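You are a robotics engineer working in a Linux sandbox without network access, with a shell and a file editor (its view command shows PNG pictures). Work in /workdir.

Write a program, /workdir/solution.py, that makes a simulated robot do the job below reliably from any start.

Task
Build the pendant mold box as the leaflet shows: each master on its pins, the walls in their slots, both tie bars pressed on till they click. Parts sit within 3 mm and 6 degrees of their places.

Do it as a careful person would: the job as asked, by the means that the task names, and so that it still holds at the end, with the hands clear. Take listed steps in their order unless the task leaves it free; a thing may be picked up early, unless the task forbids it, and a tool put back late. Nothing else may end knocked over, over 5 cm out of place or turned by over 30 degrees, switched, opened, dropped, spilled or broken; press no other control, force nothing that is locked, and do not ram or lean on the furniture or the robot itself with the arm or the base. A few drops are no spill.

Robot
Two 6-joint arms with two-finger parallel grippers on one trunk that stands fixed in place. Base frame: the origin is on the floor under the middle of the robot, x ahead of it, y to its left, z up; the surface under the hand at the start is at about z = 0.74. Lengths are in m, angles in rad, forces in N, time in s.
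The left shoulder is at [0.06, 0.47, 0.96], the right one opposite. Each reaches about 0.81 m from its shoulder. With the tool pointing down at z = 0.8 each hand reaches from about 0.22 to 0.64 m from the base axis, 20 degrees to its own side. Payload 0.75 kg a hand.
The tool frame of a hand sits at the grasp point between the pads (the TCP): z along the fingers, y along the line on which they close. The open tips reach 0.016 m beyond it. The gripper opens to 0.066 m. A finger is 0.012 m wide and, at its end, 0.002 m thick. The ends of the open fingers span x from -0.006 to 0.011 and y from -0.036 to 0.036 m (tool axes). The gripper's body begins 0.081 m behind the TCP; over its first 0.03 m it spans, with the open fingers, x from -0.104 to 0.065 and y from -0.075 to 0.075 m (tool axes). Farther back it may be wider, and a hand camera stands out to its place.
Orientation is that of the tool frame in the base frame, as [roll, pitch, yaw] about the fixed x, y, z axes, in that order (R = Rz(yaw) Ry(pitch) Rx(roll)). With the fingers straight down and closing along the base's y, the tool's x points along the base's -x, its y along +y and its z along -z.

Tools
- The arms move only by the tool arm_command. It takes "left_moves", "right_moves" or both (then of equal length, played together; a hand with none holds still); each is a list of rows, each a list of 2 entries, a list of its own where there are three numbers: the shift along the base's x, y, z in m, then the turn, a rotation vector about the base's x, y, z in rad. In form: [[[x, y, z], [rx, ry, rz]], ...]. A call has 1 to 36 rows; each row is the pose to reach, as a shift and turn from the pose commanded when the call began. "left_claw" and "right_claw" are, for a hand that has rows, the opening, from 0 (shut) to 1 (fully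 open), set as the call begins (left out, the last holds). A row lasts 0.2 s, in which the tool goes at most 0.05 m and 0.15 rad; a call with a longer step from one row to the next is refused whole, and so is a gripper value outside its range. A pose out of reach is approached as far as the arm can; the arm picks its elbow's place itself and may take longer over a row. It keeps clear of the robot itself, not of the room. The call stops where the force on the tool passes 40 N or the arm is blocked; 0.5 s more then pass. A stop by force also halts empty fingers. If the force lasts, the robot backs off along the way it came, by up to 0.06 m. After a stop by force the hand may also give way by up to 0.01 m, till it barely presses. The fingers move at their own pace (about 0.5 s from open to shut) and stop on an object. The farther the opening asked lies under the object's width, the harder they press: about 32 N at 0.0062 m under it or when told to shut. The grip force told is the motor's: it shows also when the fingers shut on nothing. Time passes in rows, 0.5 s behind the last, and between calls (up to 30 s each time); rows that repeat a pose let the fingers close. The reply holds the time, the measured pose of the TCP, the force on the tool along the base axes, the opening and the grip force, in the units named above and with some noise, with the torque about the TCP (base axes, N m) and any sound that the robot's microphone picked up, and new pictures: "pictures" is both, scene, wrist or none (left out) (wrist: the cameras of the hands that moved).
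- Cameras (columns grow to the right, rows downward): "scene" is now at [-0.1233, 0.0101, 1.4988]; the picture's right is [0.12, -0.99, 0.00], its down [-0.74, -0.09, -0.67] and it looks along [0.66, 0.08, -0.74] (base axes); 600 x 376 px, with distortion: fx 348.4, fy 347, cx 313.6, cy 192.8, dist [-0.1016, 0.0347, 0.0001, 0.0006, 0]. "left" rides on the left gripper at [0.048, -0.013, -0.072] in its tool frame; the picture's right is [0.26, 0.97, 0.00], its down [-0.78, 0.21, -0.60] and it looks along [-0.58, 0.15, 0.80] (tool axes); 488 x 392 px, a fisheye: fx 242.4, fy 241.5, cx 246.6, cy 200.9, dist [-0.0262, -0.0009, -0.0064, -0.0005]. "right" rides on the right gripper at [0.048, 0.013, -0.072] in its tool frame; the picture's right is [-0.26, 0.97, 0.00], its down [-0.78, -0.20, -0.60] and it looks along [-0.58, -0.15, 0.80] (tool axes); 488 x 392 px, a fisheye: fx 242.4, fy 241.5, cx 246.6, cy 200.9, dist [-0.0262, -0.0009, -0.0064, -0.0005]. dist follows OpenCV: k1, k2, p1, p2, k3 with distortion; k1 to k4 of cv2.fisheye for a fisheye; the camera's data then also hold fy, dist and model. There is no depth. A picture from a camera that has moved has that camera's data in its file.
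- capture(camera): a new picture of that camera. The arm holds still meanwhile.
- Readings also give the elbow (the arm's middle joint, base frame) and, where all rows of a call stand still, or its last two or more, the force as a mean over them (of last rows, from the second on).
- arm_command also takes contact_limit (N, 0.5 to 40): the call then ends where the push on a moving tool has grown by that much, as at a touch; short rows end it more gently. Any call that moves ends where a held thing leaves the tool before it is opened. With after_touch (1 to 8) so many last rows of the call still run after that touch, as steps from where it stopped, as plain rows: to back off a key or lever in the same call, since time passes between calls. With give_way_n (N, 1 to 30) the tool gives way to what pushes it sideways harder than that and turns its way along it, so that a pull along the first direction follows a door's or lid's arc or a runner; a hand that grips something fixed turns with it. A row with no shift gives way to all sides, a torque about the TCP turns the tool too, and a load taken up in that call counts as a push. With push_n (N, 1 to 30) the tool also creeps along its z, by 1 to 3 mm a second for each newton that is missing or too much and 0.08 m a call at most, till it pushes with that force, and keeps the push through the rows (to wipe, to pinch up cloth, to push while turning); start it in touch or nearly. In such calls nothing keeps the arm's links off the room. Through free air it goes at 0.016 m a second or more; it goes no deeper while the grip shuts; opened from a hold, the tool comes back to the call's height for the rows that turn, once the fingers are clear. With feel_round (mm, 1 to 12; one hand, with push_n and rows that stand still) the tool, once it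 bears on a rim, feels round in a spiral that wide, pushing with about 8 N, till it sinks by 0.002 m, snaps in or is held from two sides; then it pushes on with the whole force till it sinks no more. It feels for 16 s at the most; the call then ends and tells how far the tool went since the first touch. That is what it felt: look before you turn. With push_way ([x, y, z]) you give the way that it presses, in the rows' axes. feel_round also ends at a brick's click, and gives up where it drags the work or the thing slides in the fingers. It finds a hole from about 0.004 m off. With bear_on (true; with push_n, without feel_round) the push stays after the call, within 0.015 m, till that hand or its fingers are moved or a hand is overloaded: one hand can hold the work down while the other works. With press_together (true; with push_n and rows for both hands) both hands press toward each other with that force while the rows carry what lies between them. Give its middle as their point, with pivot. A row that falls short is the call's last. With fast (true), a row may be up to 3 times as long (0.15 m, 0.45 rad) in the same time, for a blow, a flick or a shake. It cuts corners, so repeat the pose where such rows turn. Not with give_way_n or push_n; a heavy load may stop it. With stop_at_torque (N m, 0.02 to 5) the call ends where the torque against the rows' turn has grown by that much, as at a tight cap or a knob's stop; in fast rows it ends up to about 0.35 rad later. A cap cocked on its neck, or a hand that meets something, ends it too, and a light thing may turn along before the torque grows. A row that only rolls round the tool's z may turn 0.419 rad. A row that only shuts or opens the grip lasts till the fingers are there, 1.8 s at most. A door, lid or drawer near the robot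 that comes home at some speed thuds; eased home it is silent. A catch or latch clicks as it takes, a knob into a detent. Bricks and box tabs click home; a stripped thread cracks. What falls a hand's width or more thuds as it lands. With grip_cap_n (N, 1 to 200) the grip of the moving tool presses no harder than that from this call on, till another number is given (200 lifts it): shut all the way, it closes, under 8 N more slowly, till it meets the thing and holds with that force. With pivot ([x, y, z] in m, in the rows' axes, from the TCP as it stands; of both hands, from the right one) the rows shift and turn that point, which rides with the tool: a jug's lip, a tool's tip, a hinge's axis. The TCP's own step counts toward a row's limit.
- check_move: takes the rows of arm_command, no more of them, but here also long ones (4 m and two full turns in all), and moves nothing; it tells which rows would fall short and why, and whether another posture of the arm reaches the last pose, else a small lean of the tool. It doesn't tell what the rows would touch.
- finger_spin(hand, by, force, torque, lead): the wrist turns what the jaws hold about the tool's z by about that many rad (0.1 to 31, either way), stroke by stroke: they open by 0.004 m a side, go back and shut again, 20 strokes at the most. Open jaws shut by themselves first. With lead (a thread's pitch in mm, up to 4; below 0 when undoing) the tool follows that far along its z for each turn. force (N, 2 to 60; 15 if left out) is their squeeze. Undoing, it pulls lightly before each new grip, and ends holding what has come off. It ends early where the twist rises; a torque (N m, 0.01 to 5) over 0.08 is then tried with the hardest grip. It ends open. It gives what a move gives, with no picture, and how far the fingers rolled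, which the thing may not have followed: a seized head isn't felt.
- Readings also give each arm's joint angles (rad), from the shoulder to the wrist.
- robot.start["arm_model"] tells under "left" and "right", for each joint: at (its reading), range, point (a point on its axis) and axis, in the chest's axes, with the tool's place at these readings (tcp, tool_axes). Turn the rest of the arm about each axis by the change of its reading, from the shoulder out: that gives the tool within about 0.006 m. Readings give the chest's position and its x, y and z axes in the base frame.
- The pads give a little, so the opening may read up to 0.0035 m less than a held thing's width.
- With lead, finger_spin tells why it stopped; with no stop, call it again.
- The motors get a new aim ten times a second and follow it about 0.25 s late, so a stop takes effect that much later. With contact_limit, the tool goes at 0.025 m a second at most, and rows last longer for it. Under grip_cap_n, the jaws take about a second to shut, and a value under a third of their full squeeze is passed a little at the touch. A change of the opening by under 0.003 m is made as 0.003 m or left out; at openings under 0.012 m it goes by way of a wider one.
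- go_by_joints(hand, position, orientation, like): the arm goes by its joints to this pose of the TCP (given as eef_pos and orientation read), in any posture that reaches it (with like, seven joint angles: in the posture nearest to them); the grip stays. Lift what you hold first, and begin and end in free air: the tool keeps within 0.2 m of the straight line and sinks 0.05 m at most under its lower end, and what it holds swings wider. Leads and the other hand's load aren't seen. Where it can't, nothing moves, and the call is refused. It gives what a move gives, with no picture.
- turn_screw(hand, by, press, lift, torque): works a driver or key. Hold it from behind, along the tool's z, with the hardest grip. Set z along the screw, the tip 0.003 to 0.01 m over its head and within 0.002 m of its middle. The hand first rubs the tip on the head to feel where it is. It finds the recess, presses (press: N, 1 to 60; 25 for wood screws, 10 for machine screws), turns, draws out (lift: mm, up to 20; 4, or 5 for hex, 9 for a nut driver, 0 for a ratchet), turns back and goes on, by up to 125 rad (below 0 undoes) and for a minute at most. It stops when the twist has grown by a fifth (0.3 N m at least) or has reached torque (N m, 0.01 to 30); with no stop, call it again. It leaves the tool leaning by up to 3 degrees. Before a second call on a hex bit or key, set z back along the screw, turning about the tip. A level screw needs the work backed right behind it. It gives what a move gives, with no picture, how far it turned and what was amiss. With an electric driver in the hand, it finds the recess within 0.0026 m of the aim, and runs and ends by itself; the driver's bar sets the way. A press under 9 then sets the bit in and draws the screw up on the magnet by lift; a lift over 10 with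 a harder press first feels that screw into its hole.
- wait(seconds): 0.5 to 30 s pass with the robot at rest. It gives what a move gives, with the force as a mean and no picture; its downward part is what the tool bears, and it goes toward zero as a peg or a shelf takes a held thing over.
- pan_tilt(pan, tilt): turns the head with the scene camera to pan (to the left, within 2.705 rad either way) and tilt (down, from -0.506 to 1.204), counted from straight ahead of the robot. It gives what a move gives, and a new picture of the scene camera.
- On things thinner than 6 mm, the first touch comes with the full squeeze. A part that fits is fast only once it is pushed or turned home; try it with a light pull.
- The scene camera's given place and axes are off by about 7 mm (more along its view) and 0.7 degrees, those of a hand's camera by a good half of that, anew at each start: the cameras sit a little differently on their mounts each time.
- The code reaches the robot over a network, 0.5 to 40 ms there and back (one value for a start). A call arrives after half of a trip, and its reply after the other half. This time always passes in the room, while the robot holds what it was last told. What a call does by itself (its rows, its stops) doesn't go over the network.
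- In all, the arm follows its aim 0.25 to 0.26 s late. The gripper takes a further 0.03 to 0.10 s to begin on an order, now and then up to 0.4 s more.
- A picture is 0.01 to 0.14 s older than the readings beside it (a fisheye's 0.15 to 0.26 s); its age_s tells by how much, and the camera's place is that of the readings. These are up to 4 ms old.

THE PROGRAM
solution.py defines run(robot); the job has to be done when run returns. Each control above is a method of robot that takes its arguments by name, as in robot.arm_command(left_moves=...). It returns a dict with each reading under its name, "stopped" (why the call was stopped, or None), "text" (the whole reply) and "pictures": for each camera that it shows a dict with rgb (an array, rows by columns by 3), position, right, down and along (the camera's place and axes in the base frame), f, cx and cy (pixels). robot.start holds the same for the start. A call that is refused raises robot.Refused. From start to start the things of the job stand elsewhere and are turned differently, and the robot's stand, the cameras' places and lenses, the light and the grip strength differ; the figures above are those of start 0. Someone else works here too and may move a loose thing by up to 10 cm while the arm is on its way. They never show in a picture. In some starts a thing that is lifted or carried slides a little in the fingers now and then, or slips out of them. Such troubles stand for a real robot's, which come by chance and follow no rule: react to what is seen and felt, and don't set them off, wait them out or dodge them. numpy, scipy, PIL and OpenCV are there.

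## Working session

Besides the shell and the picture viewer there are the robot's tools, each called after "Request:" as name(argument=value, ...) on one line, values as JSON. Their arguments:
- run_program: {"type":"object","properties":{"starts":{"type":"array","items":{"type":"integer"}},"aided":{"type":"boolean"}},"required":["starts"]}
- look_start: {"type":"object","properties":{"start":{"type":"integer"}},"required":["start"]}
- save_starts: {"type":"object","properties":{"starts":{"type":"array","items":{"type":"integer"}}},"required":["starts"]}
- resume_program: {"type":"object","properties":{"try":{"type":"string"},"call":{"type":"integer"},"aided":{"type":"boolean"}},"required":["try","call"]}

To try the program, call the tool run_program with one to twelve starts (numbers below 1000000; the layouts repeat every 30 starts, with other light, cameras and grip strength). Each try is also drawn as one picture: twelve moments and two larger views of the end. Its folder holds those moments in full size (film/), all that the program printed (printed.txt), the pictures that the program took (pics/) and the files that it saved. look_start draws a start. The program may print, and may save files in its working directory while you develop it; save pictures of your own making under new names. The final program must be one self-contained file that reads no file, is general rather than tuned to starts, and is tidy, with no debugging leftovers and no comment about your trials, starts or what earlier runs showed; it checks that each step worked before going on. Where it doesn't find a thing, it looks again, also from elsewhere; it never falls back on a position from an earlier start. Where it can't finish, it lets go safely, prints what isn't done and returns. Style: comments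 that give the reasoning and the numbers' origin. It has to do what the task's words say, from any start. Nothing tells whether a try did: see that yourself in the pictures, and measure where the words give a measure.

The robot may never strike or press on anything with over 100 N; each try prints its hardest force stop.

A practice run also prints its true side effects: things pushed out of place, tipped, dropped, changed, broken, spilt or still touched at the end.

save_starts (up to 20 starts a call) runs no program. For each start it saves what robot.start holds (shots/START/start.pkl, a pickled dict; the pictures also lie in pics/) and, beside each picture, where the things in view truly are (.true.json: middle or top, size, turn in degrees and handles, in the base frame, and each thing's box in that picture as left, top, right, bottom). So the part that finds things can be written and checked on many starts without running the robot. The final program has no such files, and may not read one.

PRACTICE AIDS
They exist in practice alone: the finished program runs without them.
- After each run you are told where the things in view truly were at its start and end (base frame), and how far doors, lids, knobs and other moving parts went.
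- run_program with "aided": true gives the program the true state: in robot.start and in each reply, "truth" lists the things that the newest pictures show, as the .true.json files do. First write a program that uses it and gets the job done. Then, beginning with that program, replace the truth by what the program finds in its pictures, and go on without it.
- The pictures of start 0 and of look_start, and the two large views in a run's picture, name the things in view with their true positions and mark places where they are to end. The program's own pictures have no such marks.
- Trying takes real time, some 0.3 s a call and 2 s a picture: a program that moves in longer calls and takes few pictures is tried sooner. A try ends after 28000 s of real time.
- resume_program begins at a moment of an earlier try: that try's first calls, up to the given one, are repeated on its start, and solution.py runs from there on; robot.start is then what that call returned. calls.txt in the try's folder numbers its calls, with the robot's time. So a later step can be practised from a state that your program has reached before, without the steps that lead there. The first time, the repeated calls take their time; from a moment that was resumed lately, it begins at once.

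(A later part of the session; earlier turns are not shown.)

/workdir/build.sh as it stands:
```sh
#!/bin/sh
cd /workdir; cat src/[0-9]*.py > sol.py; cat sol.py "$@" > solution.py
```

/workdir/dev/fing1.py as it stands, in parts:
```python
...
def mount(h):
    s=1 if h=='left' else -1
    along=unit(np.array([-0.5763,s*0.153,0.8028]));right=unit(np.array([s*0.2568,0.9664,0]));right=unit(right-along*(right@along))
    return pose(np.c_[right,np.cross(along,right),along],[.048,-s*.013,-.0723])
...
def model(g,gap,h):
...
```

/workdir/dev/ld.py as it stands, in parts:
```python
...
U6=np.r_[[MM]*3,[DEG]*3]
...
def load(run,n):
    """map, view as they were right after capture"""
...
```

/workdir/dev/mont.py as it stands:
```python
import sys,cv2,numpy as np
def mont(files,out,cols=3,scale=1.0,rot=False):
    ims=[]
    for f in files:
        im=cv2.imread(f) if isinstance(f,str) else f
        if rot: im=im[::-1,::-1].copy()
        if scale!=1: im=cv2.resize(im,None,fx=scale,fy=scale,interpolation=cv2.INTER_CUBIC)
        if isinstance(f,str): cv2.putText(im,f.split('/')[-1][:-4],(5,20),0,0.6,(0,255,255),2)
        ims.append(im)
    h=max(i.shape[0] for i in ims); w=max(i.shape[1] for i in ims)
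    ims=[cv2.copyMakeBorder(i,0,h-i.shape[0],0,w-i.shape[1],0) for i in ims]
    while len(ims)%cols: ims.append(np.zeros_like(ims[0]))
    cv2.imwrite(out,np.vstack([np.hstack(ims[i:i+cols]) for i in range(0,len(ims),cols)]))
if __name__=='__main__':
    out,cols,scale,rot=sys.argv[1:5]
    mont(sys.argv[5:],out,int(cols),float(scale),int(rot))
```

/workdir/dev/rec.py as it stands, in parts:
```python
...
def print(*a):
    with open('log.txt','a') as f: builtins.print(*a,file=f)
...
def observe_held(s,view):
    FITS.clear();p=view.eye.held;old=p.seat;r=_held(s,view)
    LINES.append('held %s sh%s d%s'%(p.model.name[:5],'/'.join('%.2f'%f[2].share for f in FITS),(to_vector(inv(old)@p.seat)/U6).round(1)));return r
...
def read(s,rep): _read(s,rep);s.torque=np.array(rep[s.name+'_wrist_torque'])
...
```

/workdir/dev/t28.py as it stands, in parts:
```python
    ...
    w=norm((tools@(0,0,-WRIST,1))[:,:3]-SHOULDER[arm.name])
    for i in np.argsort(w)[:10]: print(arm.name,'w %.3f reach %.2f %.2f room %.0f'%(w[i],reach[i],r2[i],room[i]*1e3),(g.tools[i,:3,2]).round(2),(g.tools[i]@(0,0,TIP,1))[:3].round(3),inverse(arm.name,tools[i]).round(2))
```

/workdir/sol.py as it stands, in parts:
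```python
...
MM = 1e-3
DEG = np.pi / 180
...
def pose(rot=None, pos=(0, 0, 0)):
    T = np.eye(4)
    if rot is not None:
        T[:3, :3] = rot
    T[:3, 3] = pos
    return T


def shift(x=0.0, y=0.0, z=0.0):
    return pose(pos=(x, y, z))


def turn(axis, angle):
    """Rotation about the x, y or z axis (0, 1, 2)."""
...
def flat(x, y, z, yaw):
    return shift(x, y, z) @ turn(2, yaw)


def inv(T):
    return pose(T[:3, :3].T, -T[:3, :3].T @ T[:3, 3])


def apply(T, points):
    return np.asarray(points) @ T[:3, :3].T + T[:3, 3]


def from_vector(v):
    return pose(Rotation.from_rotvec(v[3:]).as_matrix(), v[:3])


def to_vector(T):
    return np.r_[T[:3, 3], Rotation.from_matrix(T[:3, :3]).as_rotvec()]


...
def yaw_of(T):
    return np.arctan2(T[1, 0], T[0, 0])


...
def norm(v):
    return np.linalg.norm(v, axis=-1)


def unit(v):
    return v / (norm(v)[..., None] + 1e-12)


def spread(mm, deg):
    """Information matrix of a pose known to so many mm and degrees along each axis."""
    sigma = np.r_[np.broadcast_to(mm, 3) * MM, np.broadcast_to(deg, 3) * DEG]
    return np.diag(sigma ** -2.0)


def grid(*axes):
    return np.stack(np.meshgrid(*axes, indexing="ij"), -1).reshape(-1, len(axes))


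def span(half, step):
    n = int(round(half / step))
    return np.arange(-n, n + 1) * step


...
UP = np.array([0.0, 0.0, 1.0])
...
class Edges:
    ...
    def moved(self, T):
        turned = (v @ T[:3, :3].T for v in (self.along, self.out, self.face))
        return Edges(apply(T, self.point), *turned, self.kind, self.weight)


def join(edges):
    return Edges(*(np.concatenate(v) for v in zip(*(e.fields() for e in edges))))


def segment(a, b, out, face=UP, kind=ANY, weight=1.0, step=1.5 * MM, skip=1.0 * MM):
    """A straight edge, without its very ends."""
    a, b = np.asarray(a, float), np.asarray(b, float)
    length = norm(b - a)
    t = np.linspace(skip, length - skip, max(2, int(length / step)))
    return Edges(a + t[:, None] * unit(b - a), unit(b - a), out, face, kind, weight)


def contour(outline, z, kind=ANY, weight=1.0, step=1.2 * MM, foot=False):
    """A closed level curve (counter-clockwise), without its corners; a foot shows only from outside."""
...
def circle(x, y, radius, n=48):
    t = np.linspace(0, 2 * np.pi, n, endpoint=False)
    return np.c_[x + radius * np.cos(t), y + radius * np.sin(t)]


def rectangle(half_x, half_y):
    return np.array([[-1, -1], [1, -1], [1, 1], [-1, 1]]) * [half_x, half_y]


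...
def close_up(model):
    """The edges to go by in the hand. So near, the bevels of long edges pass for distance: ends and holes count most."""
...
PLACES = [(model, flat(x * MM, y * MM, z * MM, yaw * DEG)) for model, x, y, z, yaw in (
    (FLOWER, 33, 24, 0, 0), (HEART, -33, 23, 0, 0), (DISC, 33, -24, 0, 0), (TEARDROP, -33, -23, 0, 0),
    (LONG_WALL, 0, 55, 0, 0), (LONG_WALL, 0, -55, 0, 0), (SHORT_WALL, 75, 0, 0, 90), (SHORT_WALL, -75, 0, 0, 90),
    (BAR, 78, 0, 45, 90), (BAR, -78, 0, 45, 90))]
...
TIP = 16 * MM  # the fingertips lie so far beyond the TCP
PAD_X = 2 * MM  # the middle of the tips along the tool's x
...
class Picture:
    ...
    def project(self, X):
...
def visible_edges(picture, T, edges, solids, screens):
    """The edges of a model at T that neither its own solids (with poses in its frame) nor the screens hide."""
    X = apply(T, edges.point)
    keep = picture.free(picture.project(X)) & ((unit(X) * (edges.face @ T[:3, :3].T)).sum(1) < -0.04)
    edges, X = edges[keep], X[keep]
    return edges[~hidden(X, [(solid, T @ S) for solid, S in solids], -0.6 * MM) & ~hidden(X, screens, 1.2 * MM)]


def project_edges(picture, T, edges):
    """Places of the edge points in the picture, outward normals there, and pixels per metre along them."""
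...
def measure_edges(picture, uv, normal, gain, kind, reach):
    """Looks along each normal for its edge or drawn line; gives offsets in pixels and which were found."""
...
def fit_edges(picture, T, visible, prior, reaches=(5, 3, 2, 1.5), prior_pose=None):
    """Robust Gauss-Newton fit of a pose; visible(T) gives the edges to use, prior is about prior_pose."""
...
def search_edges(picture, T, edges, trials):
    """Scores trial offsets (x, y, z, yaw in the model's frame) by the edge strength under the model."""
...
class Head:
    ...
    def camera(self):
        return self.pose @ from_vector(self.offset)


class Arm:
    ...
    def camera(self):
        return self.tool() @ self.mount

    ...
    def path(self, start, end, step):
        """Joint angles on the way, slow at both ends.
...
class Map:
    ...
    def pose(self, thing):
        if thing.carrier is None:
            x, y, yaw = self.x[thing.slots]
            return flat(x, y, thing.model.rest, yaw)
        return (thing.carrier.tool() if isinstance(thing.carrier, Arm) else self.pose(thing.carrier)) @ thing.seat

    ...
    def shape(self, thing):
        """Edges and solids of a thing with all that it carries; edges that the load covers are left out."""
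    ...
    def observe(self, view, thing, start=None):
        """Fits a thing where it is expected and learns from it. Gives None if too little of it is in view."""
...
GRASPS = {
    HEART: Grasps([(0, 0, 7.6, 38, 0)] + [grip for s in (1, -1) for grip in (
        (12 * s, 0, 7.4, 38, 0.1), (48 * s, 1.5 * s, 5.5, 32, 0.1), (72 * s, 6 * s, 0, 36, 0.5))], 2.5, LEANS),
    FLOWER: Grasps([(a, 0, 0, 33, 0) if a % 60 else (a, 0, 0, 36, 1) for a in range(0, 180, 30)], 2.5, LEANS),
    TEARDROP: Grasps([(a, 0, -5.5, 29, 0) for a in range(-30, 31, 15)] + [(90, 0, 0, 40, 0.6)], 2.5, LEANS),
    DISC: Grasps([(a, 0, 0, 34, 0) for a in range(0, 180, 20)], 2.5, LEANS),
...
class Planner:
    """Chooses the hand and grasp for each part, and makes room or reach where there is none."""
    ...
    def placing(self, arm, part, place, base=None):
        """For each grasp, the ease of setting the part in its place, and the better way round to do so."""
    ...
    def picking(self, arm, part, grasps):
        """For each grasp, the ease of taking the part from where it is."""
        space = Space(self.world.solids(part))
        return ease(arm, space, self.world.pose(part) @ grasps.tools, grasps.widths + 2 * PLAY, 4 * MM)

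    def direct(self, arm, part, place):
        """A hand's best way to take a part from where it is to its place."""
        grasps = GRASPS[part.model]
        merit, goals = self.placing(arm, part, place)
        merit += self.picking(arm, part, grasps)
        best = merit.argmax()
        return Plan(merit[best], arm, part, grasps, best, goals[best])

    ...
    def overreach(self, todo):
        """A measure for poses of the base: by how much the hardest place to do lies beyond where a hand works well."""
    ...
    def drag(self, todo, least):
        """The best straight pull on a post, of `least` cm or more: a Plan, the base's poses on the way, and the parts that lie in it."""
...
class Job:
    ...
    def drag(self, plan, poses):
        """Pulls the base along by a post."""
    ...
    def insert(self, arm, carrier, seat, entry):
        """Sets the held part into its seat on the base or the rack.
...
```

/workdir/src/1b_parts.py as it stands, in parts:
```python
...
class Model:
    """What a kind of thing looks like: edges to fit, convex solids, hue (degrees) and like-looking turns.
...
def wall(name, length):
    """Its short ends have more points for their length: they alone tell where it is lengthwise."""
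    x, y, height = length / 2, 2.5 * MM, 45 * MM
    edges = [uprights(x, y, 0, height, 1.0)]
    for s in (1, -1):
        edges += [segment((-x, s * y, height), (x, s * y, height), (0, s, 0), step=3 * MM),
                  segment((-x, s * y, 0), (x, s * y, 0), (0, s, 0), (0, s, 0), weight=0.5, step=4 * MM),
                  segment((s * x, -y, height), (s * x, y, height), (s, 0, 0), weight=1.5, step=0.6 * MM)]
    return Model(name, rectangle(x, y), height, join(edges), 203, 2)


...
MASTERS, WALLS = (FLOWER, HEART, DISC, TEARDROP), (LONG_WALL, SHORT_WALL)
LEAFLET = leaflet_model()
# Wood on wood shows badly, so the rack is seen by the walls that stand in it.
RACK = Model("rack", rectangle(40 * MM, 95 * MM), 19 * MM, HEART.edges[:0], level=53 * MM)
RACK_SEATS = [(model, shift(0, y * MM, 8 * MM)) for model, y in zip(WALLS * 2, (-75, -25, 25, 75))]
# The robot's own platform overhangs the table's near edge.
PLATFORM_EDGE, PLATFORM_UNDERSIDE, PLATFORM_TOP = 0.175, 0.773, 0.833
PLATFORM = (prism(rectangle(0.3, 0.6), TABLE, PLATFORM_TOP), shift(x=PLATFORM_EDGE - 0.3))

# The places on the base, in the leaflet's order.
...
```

```bash
cd /workdir && tail -22 runs/020_start41/log.txt | cut -c1-150 | head -14; cat > dev/t30.py <<'E'
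import sys;sys.path.insert(0,'/workdir/dev')
from ld import *
m,v=load('020_start41',63)
print([(t.model.name,t.known,type(t.carrier).__name__) for t in m.things])
arm=m.left;p=arm.held
if p is not None: print('held')
pl=Planner(m)
print(pl.table.round(2))
print('base',m.pose(m.base)[:3,3],yaw_of(m.pose(m.base))/DEG,'rack',m.pose(m.rack)[:3,3])
todo=[6,7,8,9]
print('over',pl.overreach(todo)(m.pose(m.base)[None]))
for k in todo: print(k,pl.overreach([k])(m.pose(m.base)[None]))
for w in m.load(m.rack):
    print('pick',pl.picking(arm,w,GRASPS[w.model]).round(1).max())
    for k in (6,7): print(k,pl.placing(arm,w,PLACES[k][1])[0].max().round(1),pl.direct(arm,w,PLACES[k][1]).merit)
p,poses,way=pl.drag(todo,3);print(p.merit,len(poses))
E
python3 dev/t30.py
```

```text
  down[220] [-0.1 -0.1 43.5 -0.2 -0.1 -0. ] lag1.5 F[-0.  2.  5.] gap3.8
  down[221] [-0.8  1.5 37.   0.   0.4  0.1] lag3.0 F[ 2. -1.  1.] gap3.8
  L62[222] l 0.3s seen:ba,lo | held long  sh0.92 d[-0.2  0.   0.   0.  -0.1 -0. ] | base n385 sh0.69 m3 d[ 0.  -0.1 -1.   0.2 -0.3  0.3]
  down[223] [-0.7  1.2 30.3 -0.3  0.2 -0. ] lag0.0 F[ 1. -0.  0.] gap3.8
  down[224] [-0.4  1.  22.5 -0.2  0.1  0. ] lag0.0 F[-0.  1.  1.] gap3.8
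  down[225] [-0.6  1.1 16.  -0.1 -0.1  0.1] lag0.0 F[-0.  1.  5.] gap3.8
  down[226] [-0.1  0.9 13.3 -0.4 -0.3  0.1] lag0.9 F[-1.  1.  8.] gap3.8
  down[227] [-0.3  0.9  8.9 -0.4 -0.2 -0.1] lag3.2 F[-1.  2.  7.] gap3.8
  down[228] [-0.1  0.6  7.8 -0.4 -0.2 -0.1] lag5.5 F[-0. -1.  7.] gap3.8
  down[229] [-0.8  0.9  5.  -0.2 -0.1 -0.1] lag6.7 F[ 1. -2.  8.] gap3.8
  down[230] [-0.3  0.1  3.7 -0.3  0.  -0.1] lag6.2 F[ 0.  1. 11.] gap3.8
  down[231] [-0.3  0.   3.6 -0.3  0.  -0.1] lag7.2 F[ 0. -0. 15.] gap3.8
  borne[231] [-0.3  0.   3.6 -0.3  0.  -0.1] lag7.2 F[ 0. -0. 15.] gap3.8
  L63[235] l 0.6s seen:ba | 
[('leaflet', True, 'NoneType'), ('base', True, 'NoneType'), ('rack', True, 'NoneType'), ('flower master', True, 'Thing'), ('heart master', True, 'Thing'), ('disc master', True, 'Thing'), ('teardrop master', True, 'Thing'), ('tie bar', True, 'NoneType'), ('tie bar', True, 'NoneType'), ('long wall', False, 'Thing'), ('short wall', False, 'Thing'), ('long wall', False, 'Thing'), ('short wall', False, 'Thing')]
[[ 1.    0.02 -0.83]
 [ 0.86  0.52 -0.81]
 [-0.9   0.44  0.25]
 [-0.66  0.75  0.13]
 [-0.02  1.   -0.2 ]
 [-0.27  0.96 -0.03]
 [-1.   -0.02  0.17]
 [ 0.03 -1.   -0.33]
 [-0.41 -0.91 -0.19]
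 [-0.43 -0.9  -0.18]
 [ 0.72 -0.69 -0.74]
 [ 0.26 -0.97 -0.41]]
base [0.40726583 0.03091728 0.756     ] 86.25274363741921 rack [ 0.26969827 -0.24371498  0.74      ]
over [1.]
6 [0.06150582]
7 [-0.05289788]
8 [-0.06521968]
9 [-0.05668666]
pick -100.0
6 2.0 -98.0
7 1.5 -98.49155313912719
pick -100.0
6 2.0 -98.0
7 1.5 -98.49155313912719
-173.94945869074078 4
```

```bash
cd /workdir && python3 dev/mont.py v/a.png 3 0.62 0 runs/020_start27/look08[0126].jpg runs/020_start41/look016.jpg runs/020_start41/look056.jpg
```

```text
(no output)
```

View /workdir/v/a.png

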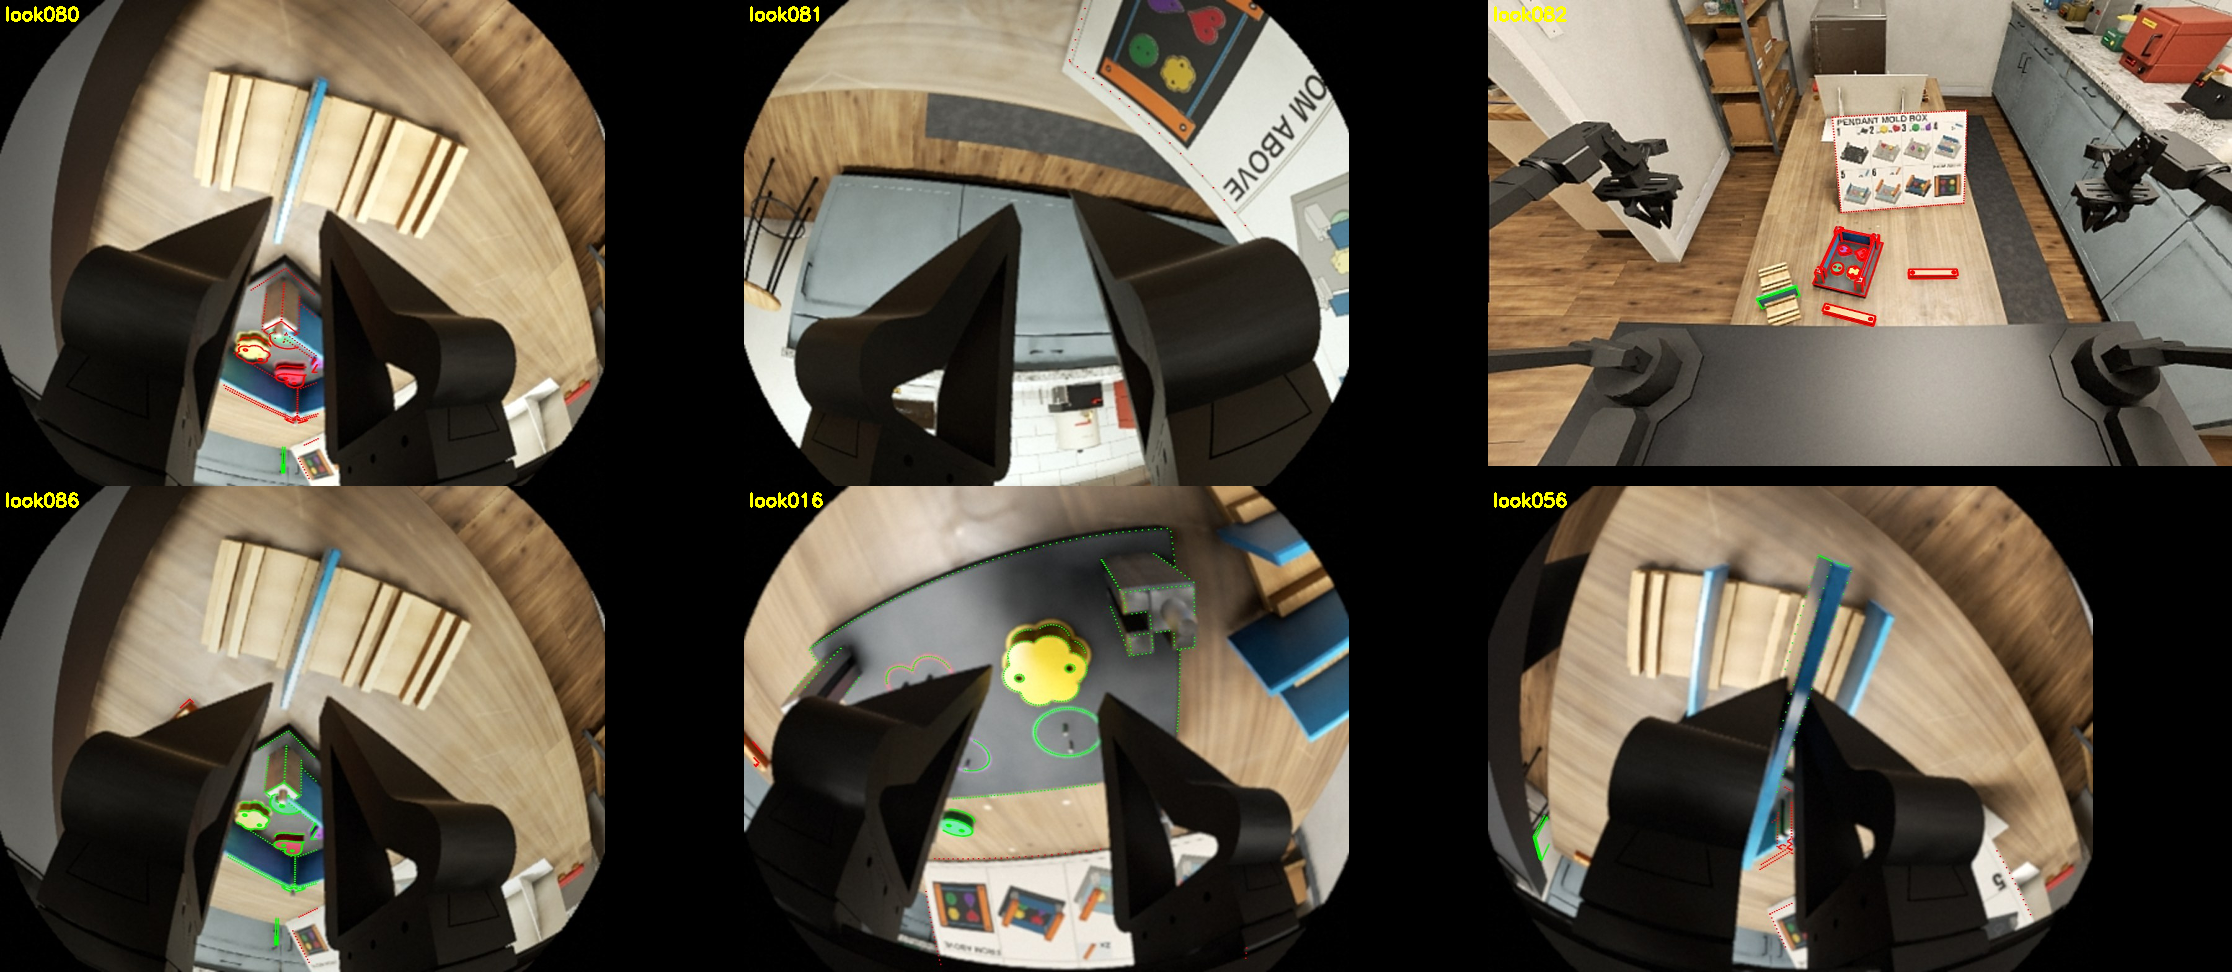

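```bash
cd /workdir && cat > dev/t31.py <<'E'
# exhaustive in-plane search of a held wall
import sys;sys.path.insert(0,'/workdir/dev')
from ld import *
run=sys.argv[1];ims=[]
for n in map(int,sys.argv[2:]):
    m,v=load(run,n);arm=v.eye;part=arm.held;P=v.picture
    if not ims: seat0=part.seat
    pads=shift(PAD_X,0,TIP-5*MM)@turn(0,np.pi/2)
    seat,screens=inv(pads)@seat0,m.screens(arm,part)
    edges,solids=close_up(part.model).moved(seat),[(part.model.solids[0],seat)]
    T=inv(arm.mount)@pads
    vis=lambda at:visible_edges(P,at,edges,solids,screens)
    trials=grid(span(20*MM,MM),span(20*MM,MM),[0],span(25*DEG,1*DEG))
    t0=time.time();sc=search_edges(P,T,vis(T)[::1],trials);res=[]
    for _ in range(12):
        b=trials[sc.argmax()];s=sc.max();sc[(np.abs(trials-b)/[MM,MM,1,DEG]).max(1)<3.5]=-1
        f=fit_edges(P,T@flat(*b),vis,spread([5,5,.4],[1,1,8]),(3,2,1.5,1.5))
        res.append((f.share,s,f))
    res.sort(key=lambda r:-r[0])
    print(n,'%.1fs'%(time.time()-t0))
    for sh,s,f in res[:4]: print('   %.2f %.2f'%(sh,s),(to_vector(inv(T)@f.T)/U6).round(1))
    S=3;im=cv2.resize(P.rgb[...,::-1],None,fx=S,fy=S,interpolation=cv2.INTER_CUBIC)
    f=res[0][2]
    for u in P.project(apply(f.T,vis(f.T).point)): cv2.circle(im,tuple(int(x) for x in np.round((u*S+(S-1)/2)*8)),9,(0,0,255),-1,cv2.LINE_AA,3)
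    ims.append(im[50:900,560:1000])
print((to_vector(seat)/U6).round(1))
cv2.imwrite('/workdir/v/a.png',np.hstack(ims))
E
python3 dev/t31.py 020_start25 44 45 47 62
```

```text
44 1.8s
   0.86 0.75 [  3.   10.4   0.    0.4   0.1 -15.3]
   0.86 0.70 [  3.5  10.6  -0.    0.6  -0.2 -16. ]
   0.79 0.63 [  1.2   4.8  -0.   -0.6  -0.  -11.1]
   0.72 0.61 [ 9.4 17.8 -0.1 -0.   0.2 17.2]
45 1.8s
   0.82 0.70 [  2.8  11.4  -0.2   0.    0.1 -20.3]
   0.74 0.77 [  2.5  11.3  -0.2   0.1   0.2 -19.9]
   0.74 0.64 [  1.3   8.3   0.    0.    0.3 -17.3]
   0.67 0.80 [20.5 14.7  0.  -0.1  0.6  7.8]
47 1.6s
   0.78 0.80 [  2.4  11.4  -0.2  -0.2  -0.4 -22.1]
   0.71 0.76 [17.  -7.   0.   0.2  0.3  8. ]
   0.69 0.80 [17.5 -4.1  0.  -0.  -0.4  8. ]
   0.67 0.80 [17.9 -1.7 -0.   0.1  0.1  8. ]
62 1.7s
   0.70 0.78 [ 15.  -10.    0.    0.1   0.3   9.5]
   0.67 0.75 [ 13.6 -13.1   0.   -0.    0.   12.8]
   0.66 0.76 [15.9 -3.2 -0.   0.1  0.1  9.4]
   0.66 0.75 [14.  -9.7  0.   0.   0.4 13.2]
[-15.3  35.5  -0.   89.2 -13.9 -13.9]
```

View /workdir/v/a.png

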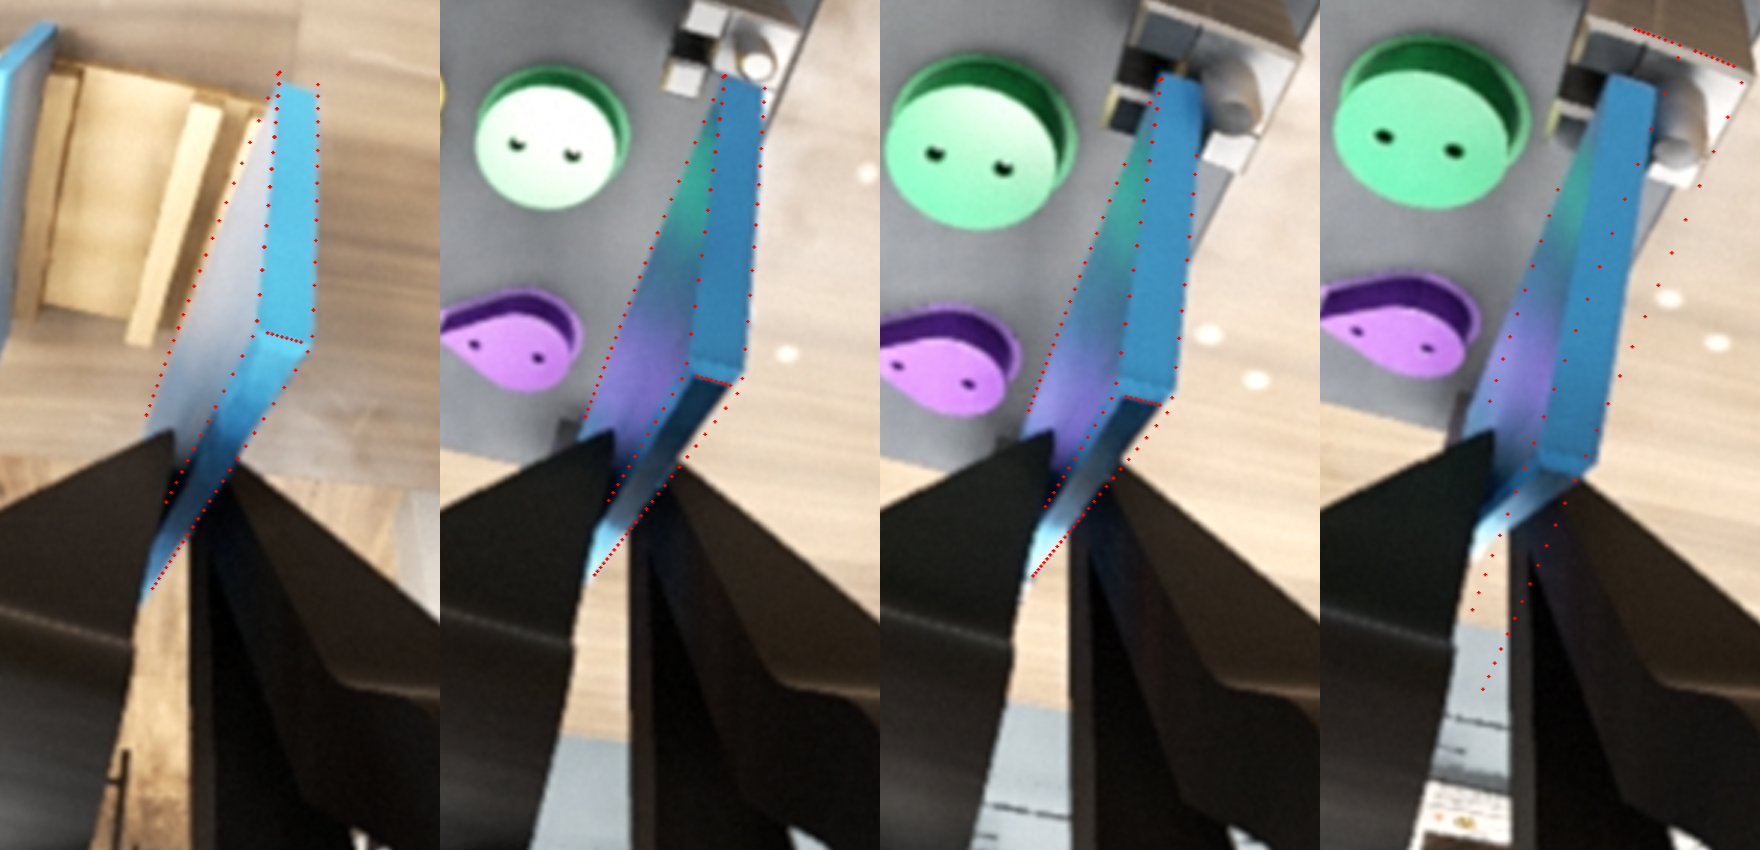

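```bash
cd /workdir && cat > dev/t32.py <<'E'
# rectified views of the rack at the rails' height
import sys;sys.path.insert(0,'/workdir/dev')
from ld import *
ims=[]
for run,n in (('020_start27',80),('020_start41',56),('020_start23',45),('020_start22',78)):
    m,v=load(run,n);P=v.picture
    r=m.observe(v,m.rack)
    T=inv(v.eye.camera())@m.pose(m.rack)
    print(r,inv(T)[:3,3].round(3))
    xs=np.arange(-60,60,.2)*MM;ys=np.arange(-105,105,.2)*MM
    X=np.stack(np.broadcast_arrays(xs[None],ys[:,None],19*MM),-1)
    im=cv2.remap(P.rgb[...,::-1],P.project(apply(T,X)).astype(np.float32),None,cv2.INTER_CUBIC)
    for y in range(-100,101,10):
        cv2.line(im,(0,(y+105)*5),(25 if y%50 else 60,(y+105)*5),(0,0,255),1)
    for x in range(-50,51,10): cv2.line(im,((x+60)*5,0),((x+60)*5,25 if x else 60),(0,0,255),1)
    ims.append(im)
cv2.imwrite('/workdir/v/a.png',cv2.resize(np.hstack(ims),None,fx=.75,fy=.75,interpolation=cv2.INTER_AREA))
E
grep -n "PICK.*short" -A3 runs/020_start22/log.txt | cut -c1-80 | tail -4; python3 dev/t32.py
```

```text
173:PICK[274] left short wall at [0.299 0.334] merit 3.8 lean 9 width 5
174-  L78[278] l 0.4s seen:ra | 
175-  L79[281] l 0.0s seen:ra | 
176-  L80[286] l 0.0s seen:sh | held short sh0.91 d[-0.3  0.5 -0.1  0.5  0.  -0.
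False [-0.056 -0.037  0.205]
False [-0.072  0.013  0.209]
True [ 0.092 -0.059  0.189]
True [ 0.071 -0.017  0.199]
```

View /workdir/v/a.png

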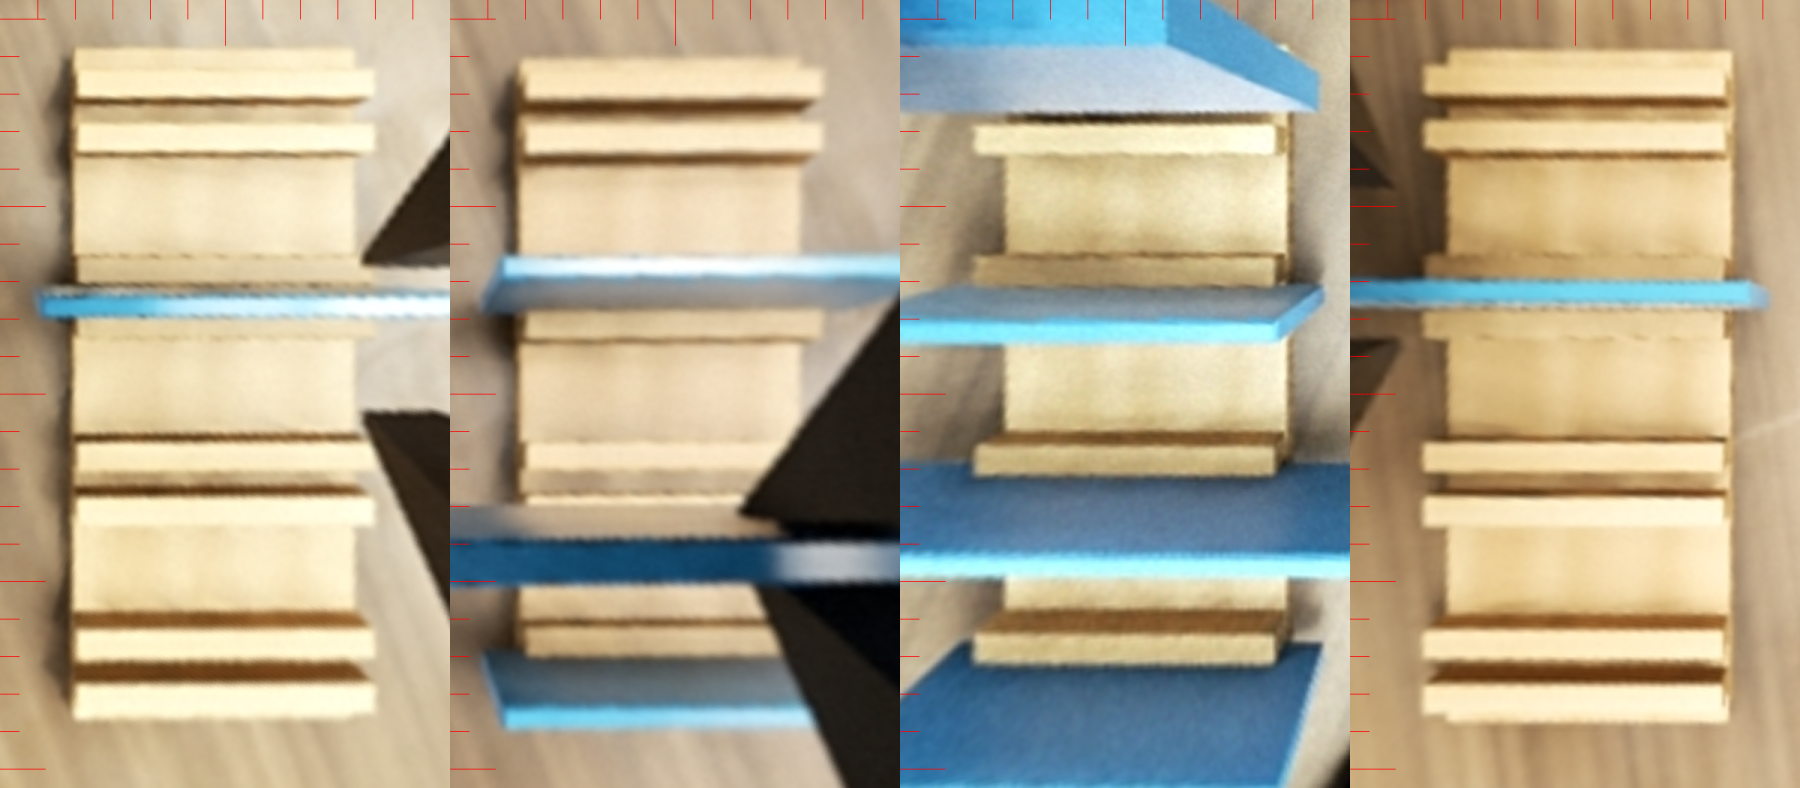

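```bash
cd /workdir && python3 - <<'E'
import re
s=open('src/1b_parts.py').read()
old=s[s.index('# Wood on wood shows badly'):s.index("# The robot's own platform")]
new='''RACK_SEATS = [(model, shift(0, y * MM, 8 * MM)) for model, y in zip(WALLS * 2, (-75, -25, 25, 75))]
RAILS = [contour(rectangle(39.7 * MM, 3.8 * MM) + (0, seat[1, 3] + s * 7.3 * MM), 19 * MM, weight=0.6, step=3 * MM)
         for _, seat in RACK_SEATS for s in (1, -1)]
RACK = Model("rack", rectangle(40 * MM, 95 * MM), 19 * MM, join(RAILS), level=53 * MM)
'''
s=s.replace(old,new)
s=s.replace('''                  segment((s * x, -y, height), (s * x, y, height), (s, 0, 0), weight=1.5, step=0.6 * MM)]
''','''                  segment((s * x, -y, height), (s * x, y, height), (s, 0, 0), weight=1.5, step=0.6 * MM),
                  segment((s * x, -y, 0), (s * x, y, 0), -UP, (s, 0, 0), weight=1.5, step=0.6 * MM)]
''')
open('src/1b_parts.py','w').write(s)
E
./build.sh dev/rec.py
cat > dev/t33.py <<'E'
# rack fits on recorded looks; residuals of the rails
import sys,re,glob;sys.path.insert(0,'/workdir/dev')
from ld import *
FITS=[];_l=sol.locate
def loc(*a,**k): f=_l(*a,**k);FITS.append(f);return f
sol.locate=loc
import collections
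S=collections.defaultdict(list);R=collections.defaultdict(list)
for f in sorted(glob.glob('/workdir/runs/%s*/log.txt'%sys.argv[1])):
    run=f.split('/')[-2];low=[]
    for l in open(f):
        g=re.match(r'  L(\d+)\[.*(seen:[a-z,]*ra|LOST rack)',l)
        if not g or int(g.group(1))%2 and 'LOST' not in l: continue
        m,v=load(run,int(g.group(1)))
        if not m.rack.known or v.eye is m.head or m.pose(m.rack)[1,3]<0: continue
        if v.eye.held: m.observe_held(v)
        FITS.clear();r=m.observe(v,m.rack)
        if not FITS: continue
        fit=FITS[-1];S[len(m.load(m.rack))].append(fit.share)
        if fit.share<.7: low.append('%s:%.2f(%d)'%(g.group(1),fit.share,fit.count))
        e=visible_edges(v.picture,fit.T,RACK.edges,m.shape(m.rack)[1],m.screens(v.eye,m.rack))
        if len(e)>20 and fit.share>.7 and norm(fit.T[:3,3])<.24:
            uv,nn,gain=project_edges(v.picture,fit.T,e);o,fd=measure_edges(v.picture,uv,nn,gain,e.kind,2)
            yy=(e.point[:,1]/MM+100)%50-25
            for name,sel in(('end',abs(e.out[:,0])>.9),('inner',(abs(e.out[:,1])>.9)&(abs(yy)<5)),('outer',(abs(e.out[:,1])>.9)&(abs(yy)>9))):
                if (sel&fd).sum()>3: R[name].append((np.median((o/gain/MM)[sel&fd]),np.mean((fd&(abs(o)<.8))[sel])))
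    print(run,' '.join(low))
for k in sorted(S): print(k,len(S[k]),np.percentile(S[k],[0,5,25,50,75]).round(2))
for k in R: print(k,np.mean(R[k],0).round(2),np.std(R[k],0).round(2))
E
python3 dev/t33.py 020
```

```text
020_start20 
020_start22 
020_start23 50:0.68(420) 62:0.68(414) 74:0.65(401) 86:0.66(413)
020_start25 
020_start27 80:0.69(355)
020_start28 
020_start29 
020_start36 
020_start41 16:0.60(150) 54:0.62(333) 56:0.58(287)
020_start79 2:0.58(393)
1 15 [0.69 0.71 0.8  0.89 0.93]
2 20 [0.58 0.84 0.87 0.88 0.91]
3 28 [0.62 0.65 0.78 0.8  0.84]
4 55 [0.58 0.72 0.8  0.83 0.86]
end [0.32 0.82] [0.21 0.2 ]
inner [0.15 0.86] [0.22 0.12]
outer [0.03 0.84] [0.11 0.12]
```

```bash
cd /workdir && sed -i 's/rectangle(39.7 \* MM, 3.8 \* MM) + (0, seat\[1, 3\] + s \* 7.3 \* MM)/rectangle(40 * MM, 3.9 * MM) + (0, seat[1, 3] + s * 7.25 * MM)/' src/1b_parts.py && ./build.sh dev/rec.py && python3 dev/t25.py 020 "long short" | cut -c1-260
```

```text
start20 long  L53(97)[-0.3 -0.0 -0.0]....
start20 long  L61(92)[-0.1 -0.1 0.0]....
start20 short  L69(96)[-0.5 -0.6 0.2].....
start20 short  L78(92)[-0.6 -0.7 0.2]....
start22 long  L51(86)[0.3 -0.5 0.0]....
start22 long  L59(90)[-1.4 0.2 0.2]... L63(40/91)[-2.0 2.0 4.2]...
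start22 short  L70(90)[-0.0 0.5 0.2]......
start22 short  L80(82/84)[-0.6 -0.4 0.3]....
start23 long  L45(96)[-0.8 -0.9 0.2]? L47(11/56/49)[6.9 -4.5 -11.9]?
start25 long  L44(60/42/87)[3.3 -0.6 -0.1]? L46(21/74/43)[6.3 -3.8 -13.0] L47(52/74/79)[0.6 -0.5 -1.2].. L50(58/76/79)[1.9 -1.4 -3.5]....... L58(46/62/71)[1.7 -1.3 -3.1].?.........?... L74(31/47/71)[-0.1 -1.0 -1.0]. L76(41/67/77)[2.2 -1.7 -3.9].?? L80(23/53/61
start27 long  L56(93)[0.2 -0.1 0.0]......
start27 long  L66(93)[0.5 -0.2 0.0]....
start27 short  L74(95)[0.0 -0.3 0.1]....
start28 long  L52(98)[-0.4 -0.9 0.1]. L54(73/96)[1.1 -0.7 -1.0] L55(77/95)[-1.0 0.6 0.9].
start28 long  L60(89)[-0.3 -0.4 0.1].... L65(28/89)[-2.9 2.8 6.3]...
start28 short  L72(96)[-1.7 -1.4 0.2]....
start28 short  L80(93)[-0.4 -0.1 -0.0]....
start29 long  L56(93)[-0.9 -1.2 0.2]....
start29 long  L64(82/85)[-0.8 -0.1 0.0]....
start29 short  L72(96)[-0.8 -0.7 0.1]......
start29 short  L82(98)[-0.9 -0.0 0.0]....
start36 long  L59(92)[0.3 0.5 -0.2]... L63(49/88)[-1.0 1.0 2.4]...
start36 long  L70(94)[-0.2 -0.0 0.0]....
start36 short  L78(81/82)[0.8 0.2 -0.1] L79(43/76/80)[0.9 -0.1 -1.0]...
start36 short  L86(85)[0.5 0.3 -0.3]....
start41 long  L44(89)[0.6 -0.3 0.0]........
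start41 long  L56(63/57/65)[-0.4 -0.3 0.0]... L60(45/92)[1.3 1.1 -2.7]..
start79 long  L72(94)[-0.9 -0.3 0.1]....
start79 long  L80(95)[1.0 -0.4 -0.0]....
start79 short  L88(98)[-0.4 -1.0 0.2]....
start79 short  L96(94)[0.2 -0.2 0.0]....
```

```bash
cd /workdir && cat > dev/t34.py <<'E'
# benchmark of the wide in-hand search: perturb the seat, see if it comes back
import sys,re,glob,copy;sys.path.insert(0,'/workdir/dev')
from ld import *
import collections
rng=np.random.default_rng(0)
def tinted(P,hue):
    Q=copy.copy(P);way=np.cos((hue-np.array([0,120,240]))*DEG)*np.sqrt(2/3)
    Q.smooth=np.repeat(np.maximum(P.smooth@np.float32(way),0)[...,None],3,2);Q._tensor=None;return Q
def wide(P,T,edges,solids,screens,hue,mode):
    vis=lambda at:visible_edges(P,at,edges,solids,screens)
    prior=spread([8,8,.4],[1,1,14]);Q=tinted(P,hue) if mode&1 else P
    e=vis(T)
    if mode&2: e=edges[(unit(apply(T,edges.point))*(edges.face@T[:3,:3].T)).sum(1)<0];e=e[norm(apply(T,e.point))<.12]
    if len(e)<8: return None
    trials=grid(span(18*MM,1.5*MM),span(18*MM,1.5*MM),[0],span(36*DEG,1.5*DEG))
    sc=search_edges(Q,T,e[::len(e)//90+1],trials);fits=[]
    for _ in range(6):
        b=trials[sc.argmax()];sc[(np.abs(trials-b)/[MM,MM,1,DEG]).max(1)<3.5]=-1
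        fits.append(fit_edges(P,T@flat(*b),vis,prior,(3,2,1.5,1.5),T))
    return max(fits,key=lambda f:f.share)
S=collections.defaultdict(list);modes=[int(x) for x in sys.argv[2].split(',')]
for f in sorted(glob.glob('/workdir/runs/%s*/log.txt'%sys.argv[1])):
    run=f.split('/')[-2]
    for l in open(f):
        g=re.match(r'  L(\d+)\[.*held (long|short) *sh0\.[89]\d d',l)
        if not g or int(g.group(1))%3: continue
        m,v=load(run,int(g.group(1)));arm=v.eye;part=arm.held;m.observe_held(v)
        pads=shift(PAD_X,0,TIP-5*MM)@turn(0,np.pi/2);true=part.seat
        d=flat(rng.uniform(-12,12)*MM,rng.uniform(-12,5)*MM,0,rng.uniform(-25,25)*DEG)
        seat=d@inv(pads)@true;screens=m.screens(arm,part)
        edges,solids=close_up(part.model).moved(seat),[(part.model.solids[0],seat)]
        out=''
        for mode in modes:
            t0=time.time();fit=wide(v.picture,inv(arm.mount)@pads,edges,solids,screens,part.model.hue,mode)
            e=to_vector(inv(true)@arm.mount@fit.T@seat)/U6 if fit else np.ones(6)*99
            S[mode].append(np.r_[e,time.time()-t0]);out+=' | %.2f %s'%(fit.share if fit else 0,e[[0,2,4]].round(1))
        if max(abs(S[k][-1][4]) for k in modes)>2: print(run,g.group(1),g.group(2),out)
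for k,v in S.items():
    v=np.array(v);ok=(abs(v[:,4])<3)&(abs(v[:,0])<4)&(abs(v[:,2])<4);print(k,ok.sum(),len(v),v[ok].mean(0).round(2),v[ok].std(0).round(2))
E
python3 dev/t34.py 020 0,1,3
```

```text
020_start22 51 long  | 0.83 [ 0.  -0.1 -0.1] | 0.84 [ 2.4  3.4 -3.5] | 0.84 [ 0.  -0.1 -0.1]
020_start22 75 short  | 0.88 [ 1.8 -1.7  6.7] | 0.89 [-0.2 -0.2  0.1] | 0.89 [-0.1 -0.2  0.1]
020_start27 75 short  | 0.70 [ 8.2 -3.8 -9.6] | 0.96 [ 0.  -0.1 -0. ] | 0.96 [ 0.  -0.1 -0. ]
020_start27 78 short  | 0.92 [12.9  0.9  2.2] | 0.94 [ 0.1 -0.1 -0.1] | 0.92 [ 0.1 -0.1 -0.1]
020_start28 75 short  | 0.89 [ 0.9 -0.6 -2.1] | 0.92 [ 0.5  0.1 -0.2] | 0.92 [ 0.5  0.1 -0.2]
020_start28 84 short  | 0.84 [14.4  1.5 -6.3] | 0.95 [-0.2  0.5  0.3] | 0.95 [-0.2  0.5  0.2]
020_start29 84 short  | 0.85 [ 3.  -0.3 -0.2] | 0.87 [ 3.1 -0.6 -0.3] | 0.83 [-0.  1.  4.]
020_start36 60 long  | 0.91 [ 1.2 -1.6 -1.4] | 0.59 [-10.8  20.8  37.2] | 0.62 [ 3.6 -3.3 -4.1]
020_start79 72 long  | 0.94 [0.1 0.5 0.1] | 0.68 [-9.9  7.4 28.4] | 0.88 [ 0.4  0.3 -1.3]
020_start79 75 long  | 0.86 [ 2.  -2.1 -3.1] | 0.95 [-0.1 -0.8 -0.2] | 0.95 [-0.1 -0.8 -0.2]
0 29 35 [ 0.16 -0.04 -0.14 -0.06 -0.1   0.    0.4 ] [0.72 0.17 0.73 0.19 0.76 0.13 0.06]
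1 31 35 [ 0.1  -0.05 -0.15 -0.06 -0.09 -0.    0.4 ] [0.67 0.15 0.67 0.18 0.64 0.12 0.06]
3 33 35 [ 0.   -0.05 -0.09 -0.08 -0.06  0.    0.42] [0.38 0.16 0.62 0.19 0.59 0.11 0.05]
```

```bash
cd /workdir && cat > dev/t35.py <<'E'
# per-group agreement and residuals of held walls
import sys,re,glob,copy;sys.path.insert(0,'/workdir/dev')
from ld import *
import collections
def groups(m,v,seat):
    arm=v.eye;part=arm.held;T=inv(arm.mount)@seat;P=v.picture
    e=visible_edges(P,T,part.model.edges,[(part.model.solids[0],np.eye(4))],m.screens(arm,part))
    uv,nn,gain=project_edges(P,T,e);o,fd=measure_edges(P,uv,nn,gain,e.kind,3)
    good=fd&(abs(o)<np.maximum(.8,.35*MM*gain));cam=inv(T)[:3,3]
    top=e.point[:,2]>.044;bot=e.point[:,2]<.0005;ax=np.abs(e.along).argmax(1);near=e.point[:,1]*cam[1]>0;close=e.point[:,0]*cam[0]>0
    G={'topend':(ax==1)&top&close,'botend':(ax==1)&bot,'farend':(ax==1)&~close,'up_near':(ax==2)&near,'up_far':(ax==2)&~near,'top_near':(ax==0)&top&near,'top_far':(ax==0)&top&~near,'bottom':(ax==0)&bot}
    return {k:(s.sum(),good[s].mean() if s.any() else np.nan,np.median((o/gain/MM)[s&fd]) if (s&fd).any() else np.nan) for k,s in G.items()}
if __name__=='__main__':
  S=collections.defaultdict(list)
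  for f in sorted(glob.glob('/workdir/runs/020*/log.txt')):
    run=f.split('/')[-2];first=False
    for l in open(f):
        if l.startswith('PICK'): first=True
        g=re.match(r'  L(\d+)\[.*held (long|short)',l)
        if not g or not first or '25' in run: continue
        first=False
        m,v=load(run,int(g.group(1)));m.observe_held(v)
        for k,x in groups(m,v,v.eye.held.seat).items(): S[k].append(x)
  for k,v in S.items(): print('%-9s'%k,np.nanmean(v,0).round(2),np.nanstd(v,0).round(2))
  m,v=load('020_start25',44);s0=v.eye.held.seat;pads=shift(PAD_X,0,TIP-5*MM)@turn(0,np.pi/2)
  m.observe_held(v)
  for s in (v.eye.held.seat,pads@from_vector(np.array([3,10.4,0,.4,.1,-15.3])*U6)@inv(pads)@s0):
    print({k:'%d %.1f %.1f'%x for k,x in groups(m,v,s).items()})
E
python3 dev/t35.py 2>&1 | grep -v Warn
```

```text
topend    [ 8.    0.93 -0.02] [0.   0.16 0.11]
botend    [ 5.07  0.95 -0.27] [3.86 0.2  0.89]
farend    [1.07 0.94 0.02] [2.72 0.11 0.11]
up_near   [25.13  0.87  0.34] [8.05 0.18 2.14]
up_far    [9.5  0.98 0.07] [7.23 0.04 0.07]
top_near  [20.    0.75 -0.04] [8.78 0.1  0.04]
top_far   [26.27  0.9  -0.03] [9.92 0.08 0.05]
bottom    [13.73  0.91 -0.07] [1.34 0.14 0.14]
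{'topend': '8 0.5 0.0', 'botend': '8 1.0 0.2', 'farend': '0 nan nan', 'up_near': '30 0.3 0.7', 'up_far': '15 0.2 0.0', 'top_near': '15 0.5 -0.0', 'top_far': '22 0.3 0.0', 'bottom': '16 0.1 1.3'}
{'topend': '8 1.0 -0.1', 'botend': '8 0.0 nan', 'farend': '0 nan nan', 'up_near': '30 0.8 0.1', 'up_far': '15 0.9 -0.0', 'top_near': '13 0.7 0.0', 'top_far': '25 0.9 -0.1', 'bottom': '23 0.4 0.2'}
```

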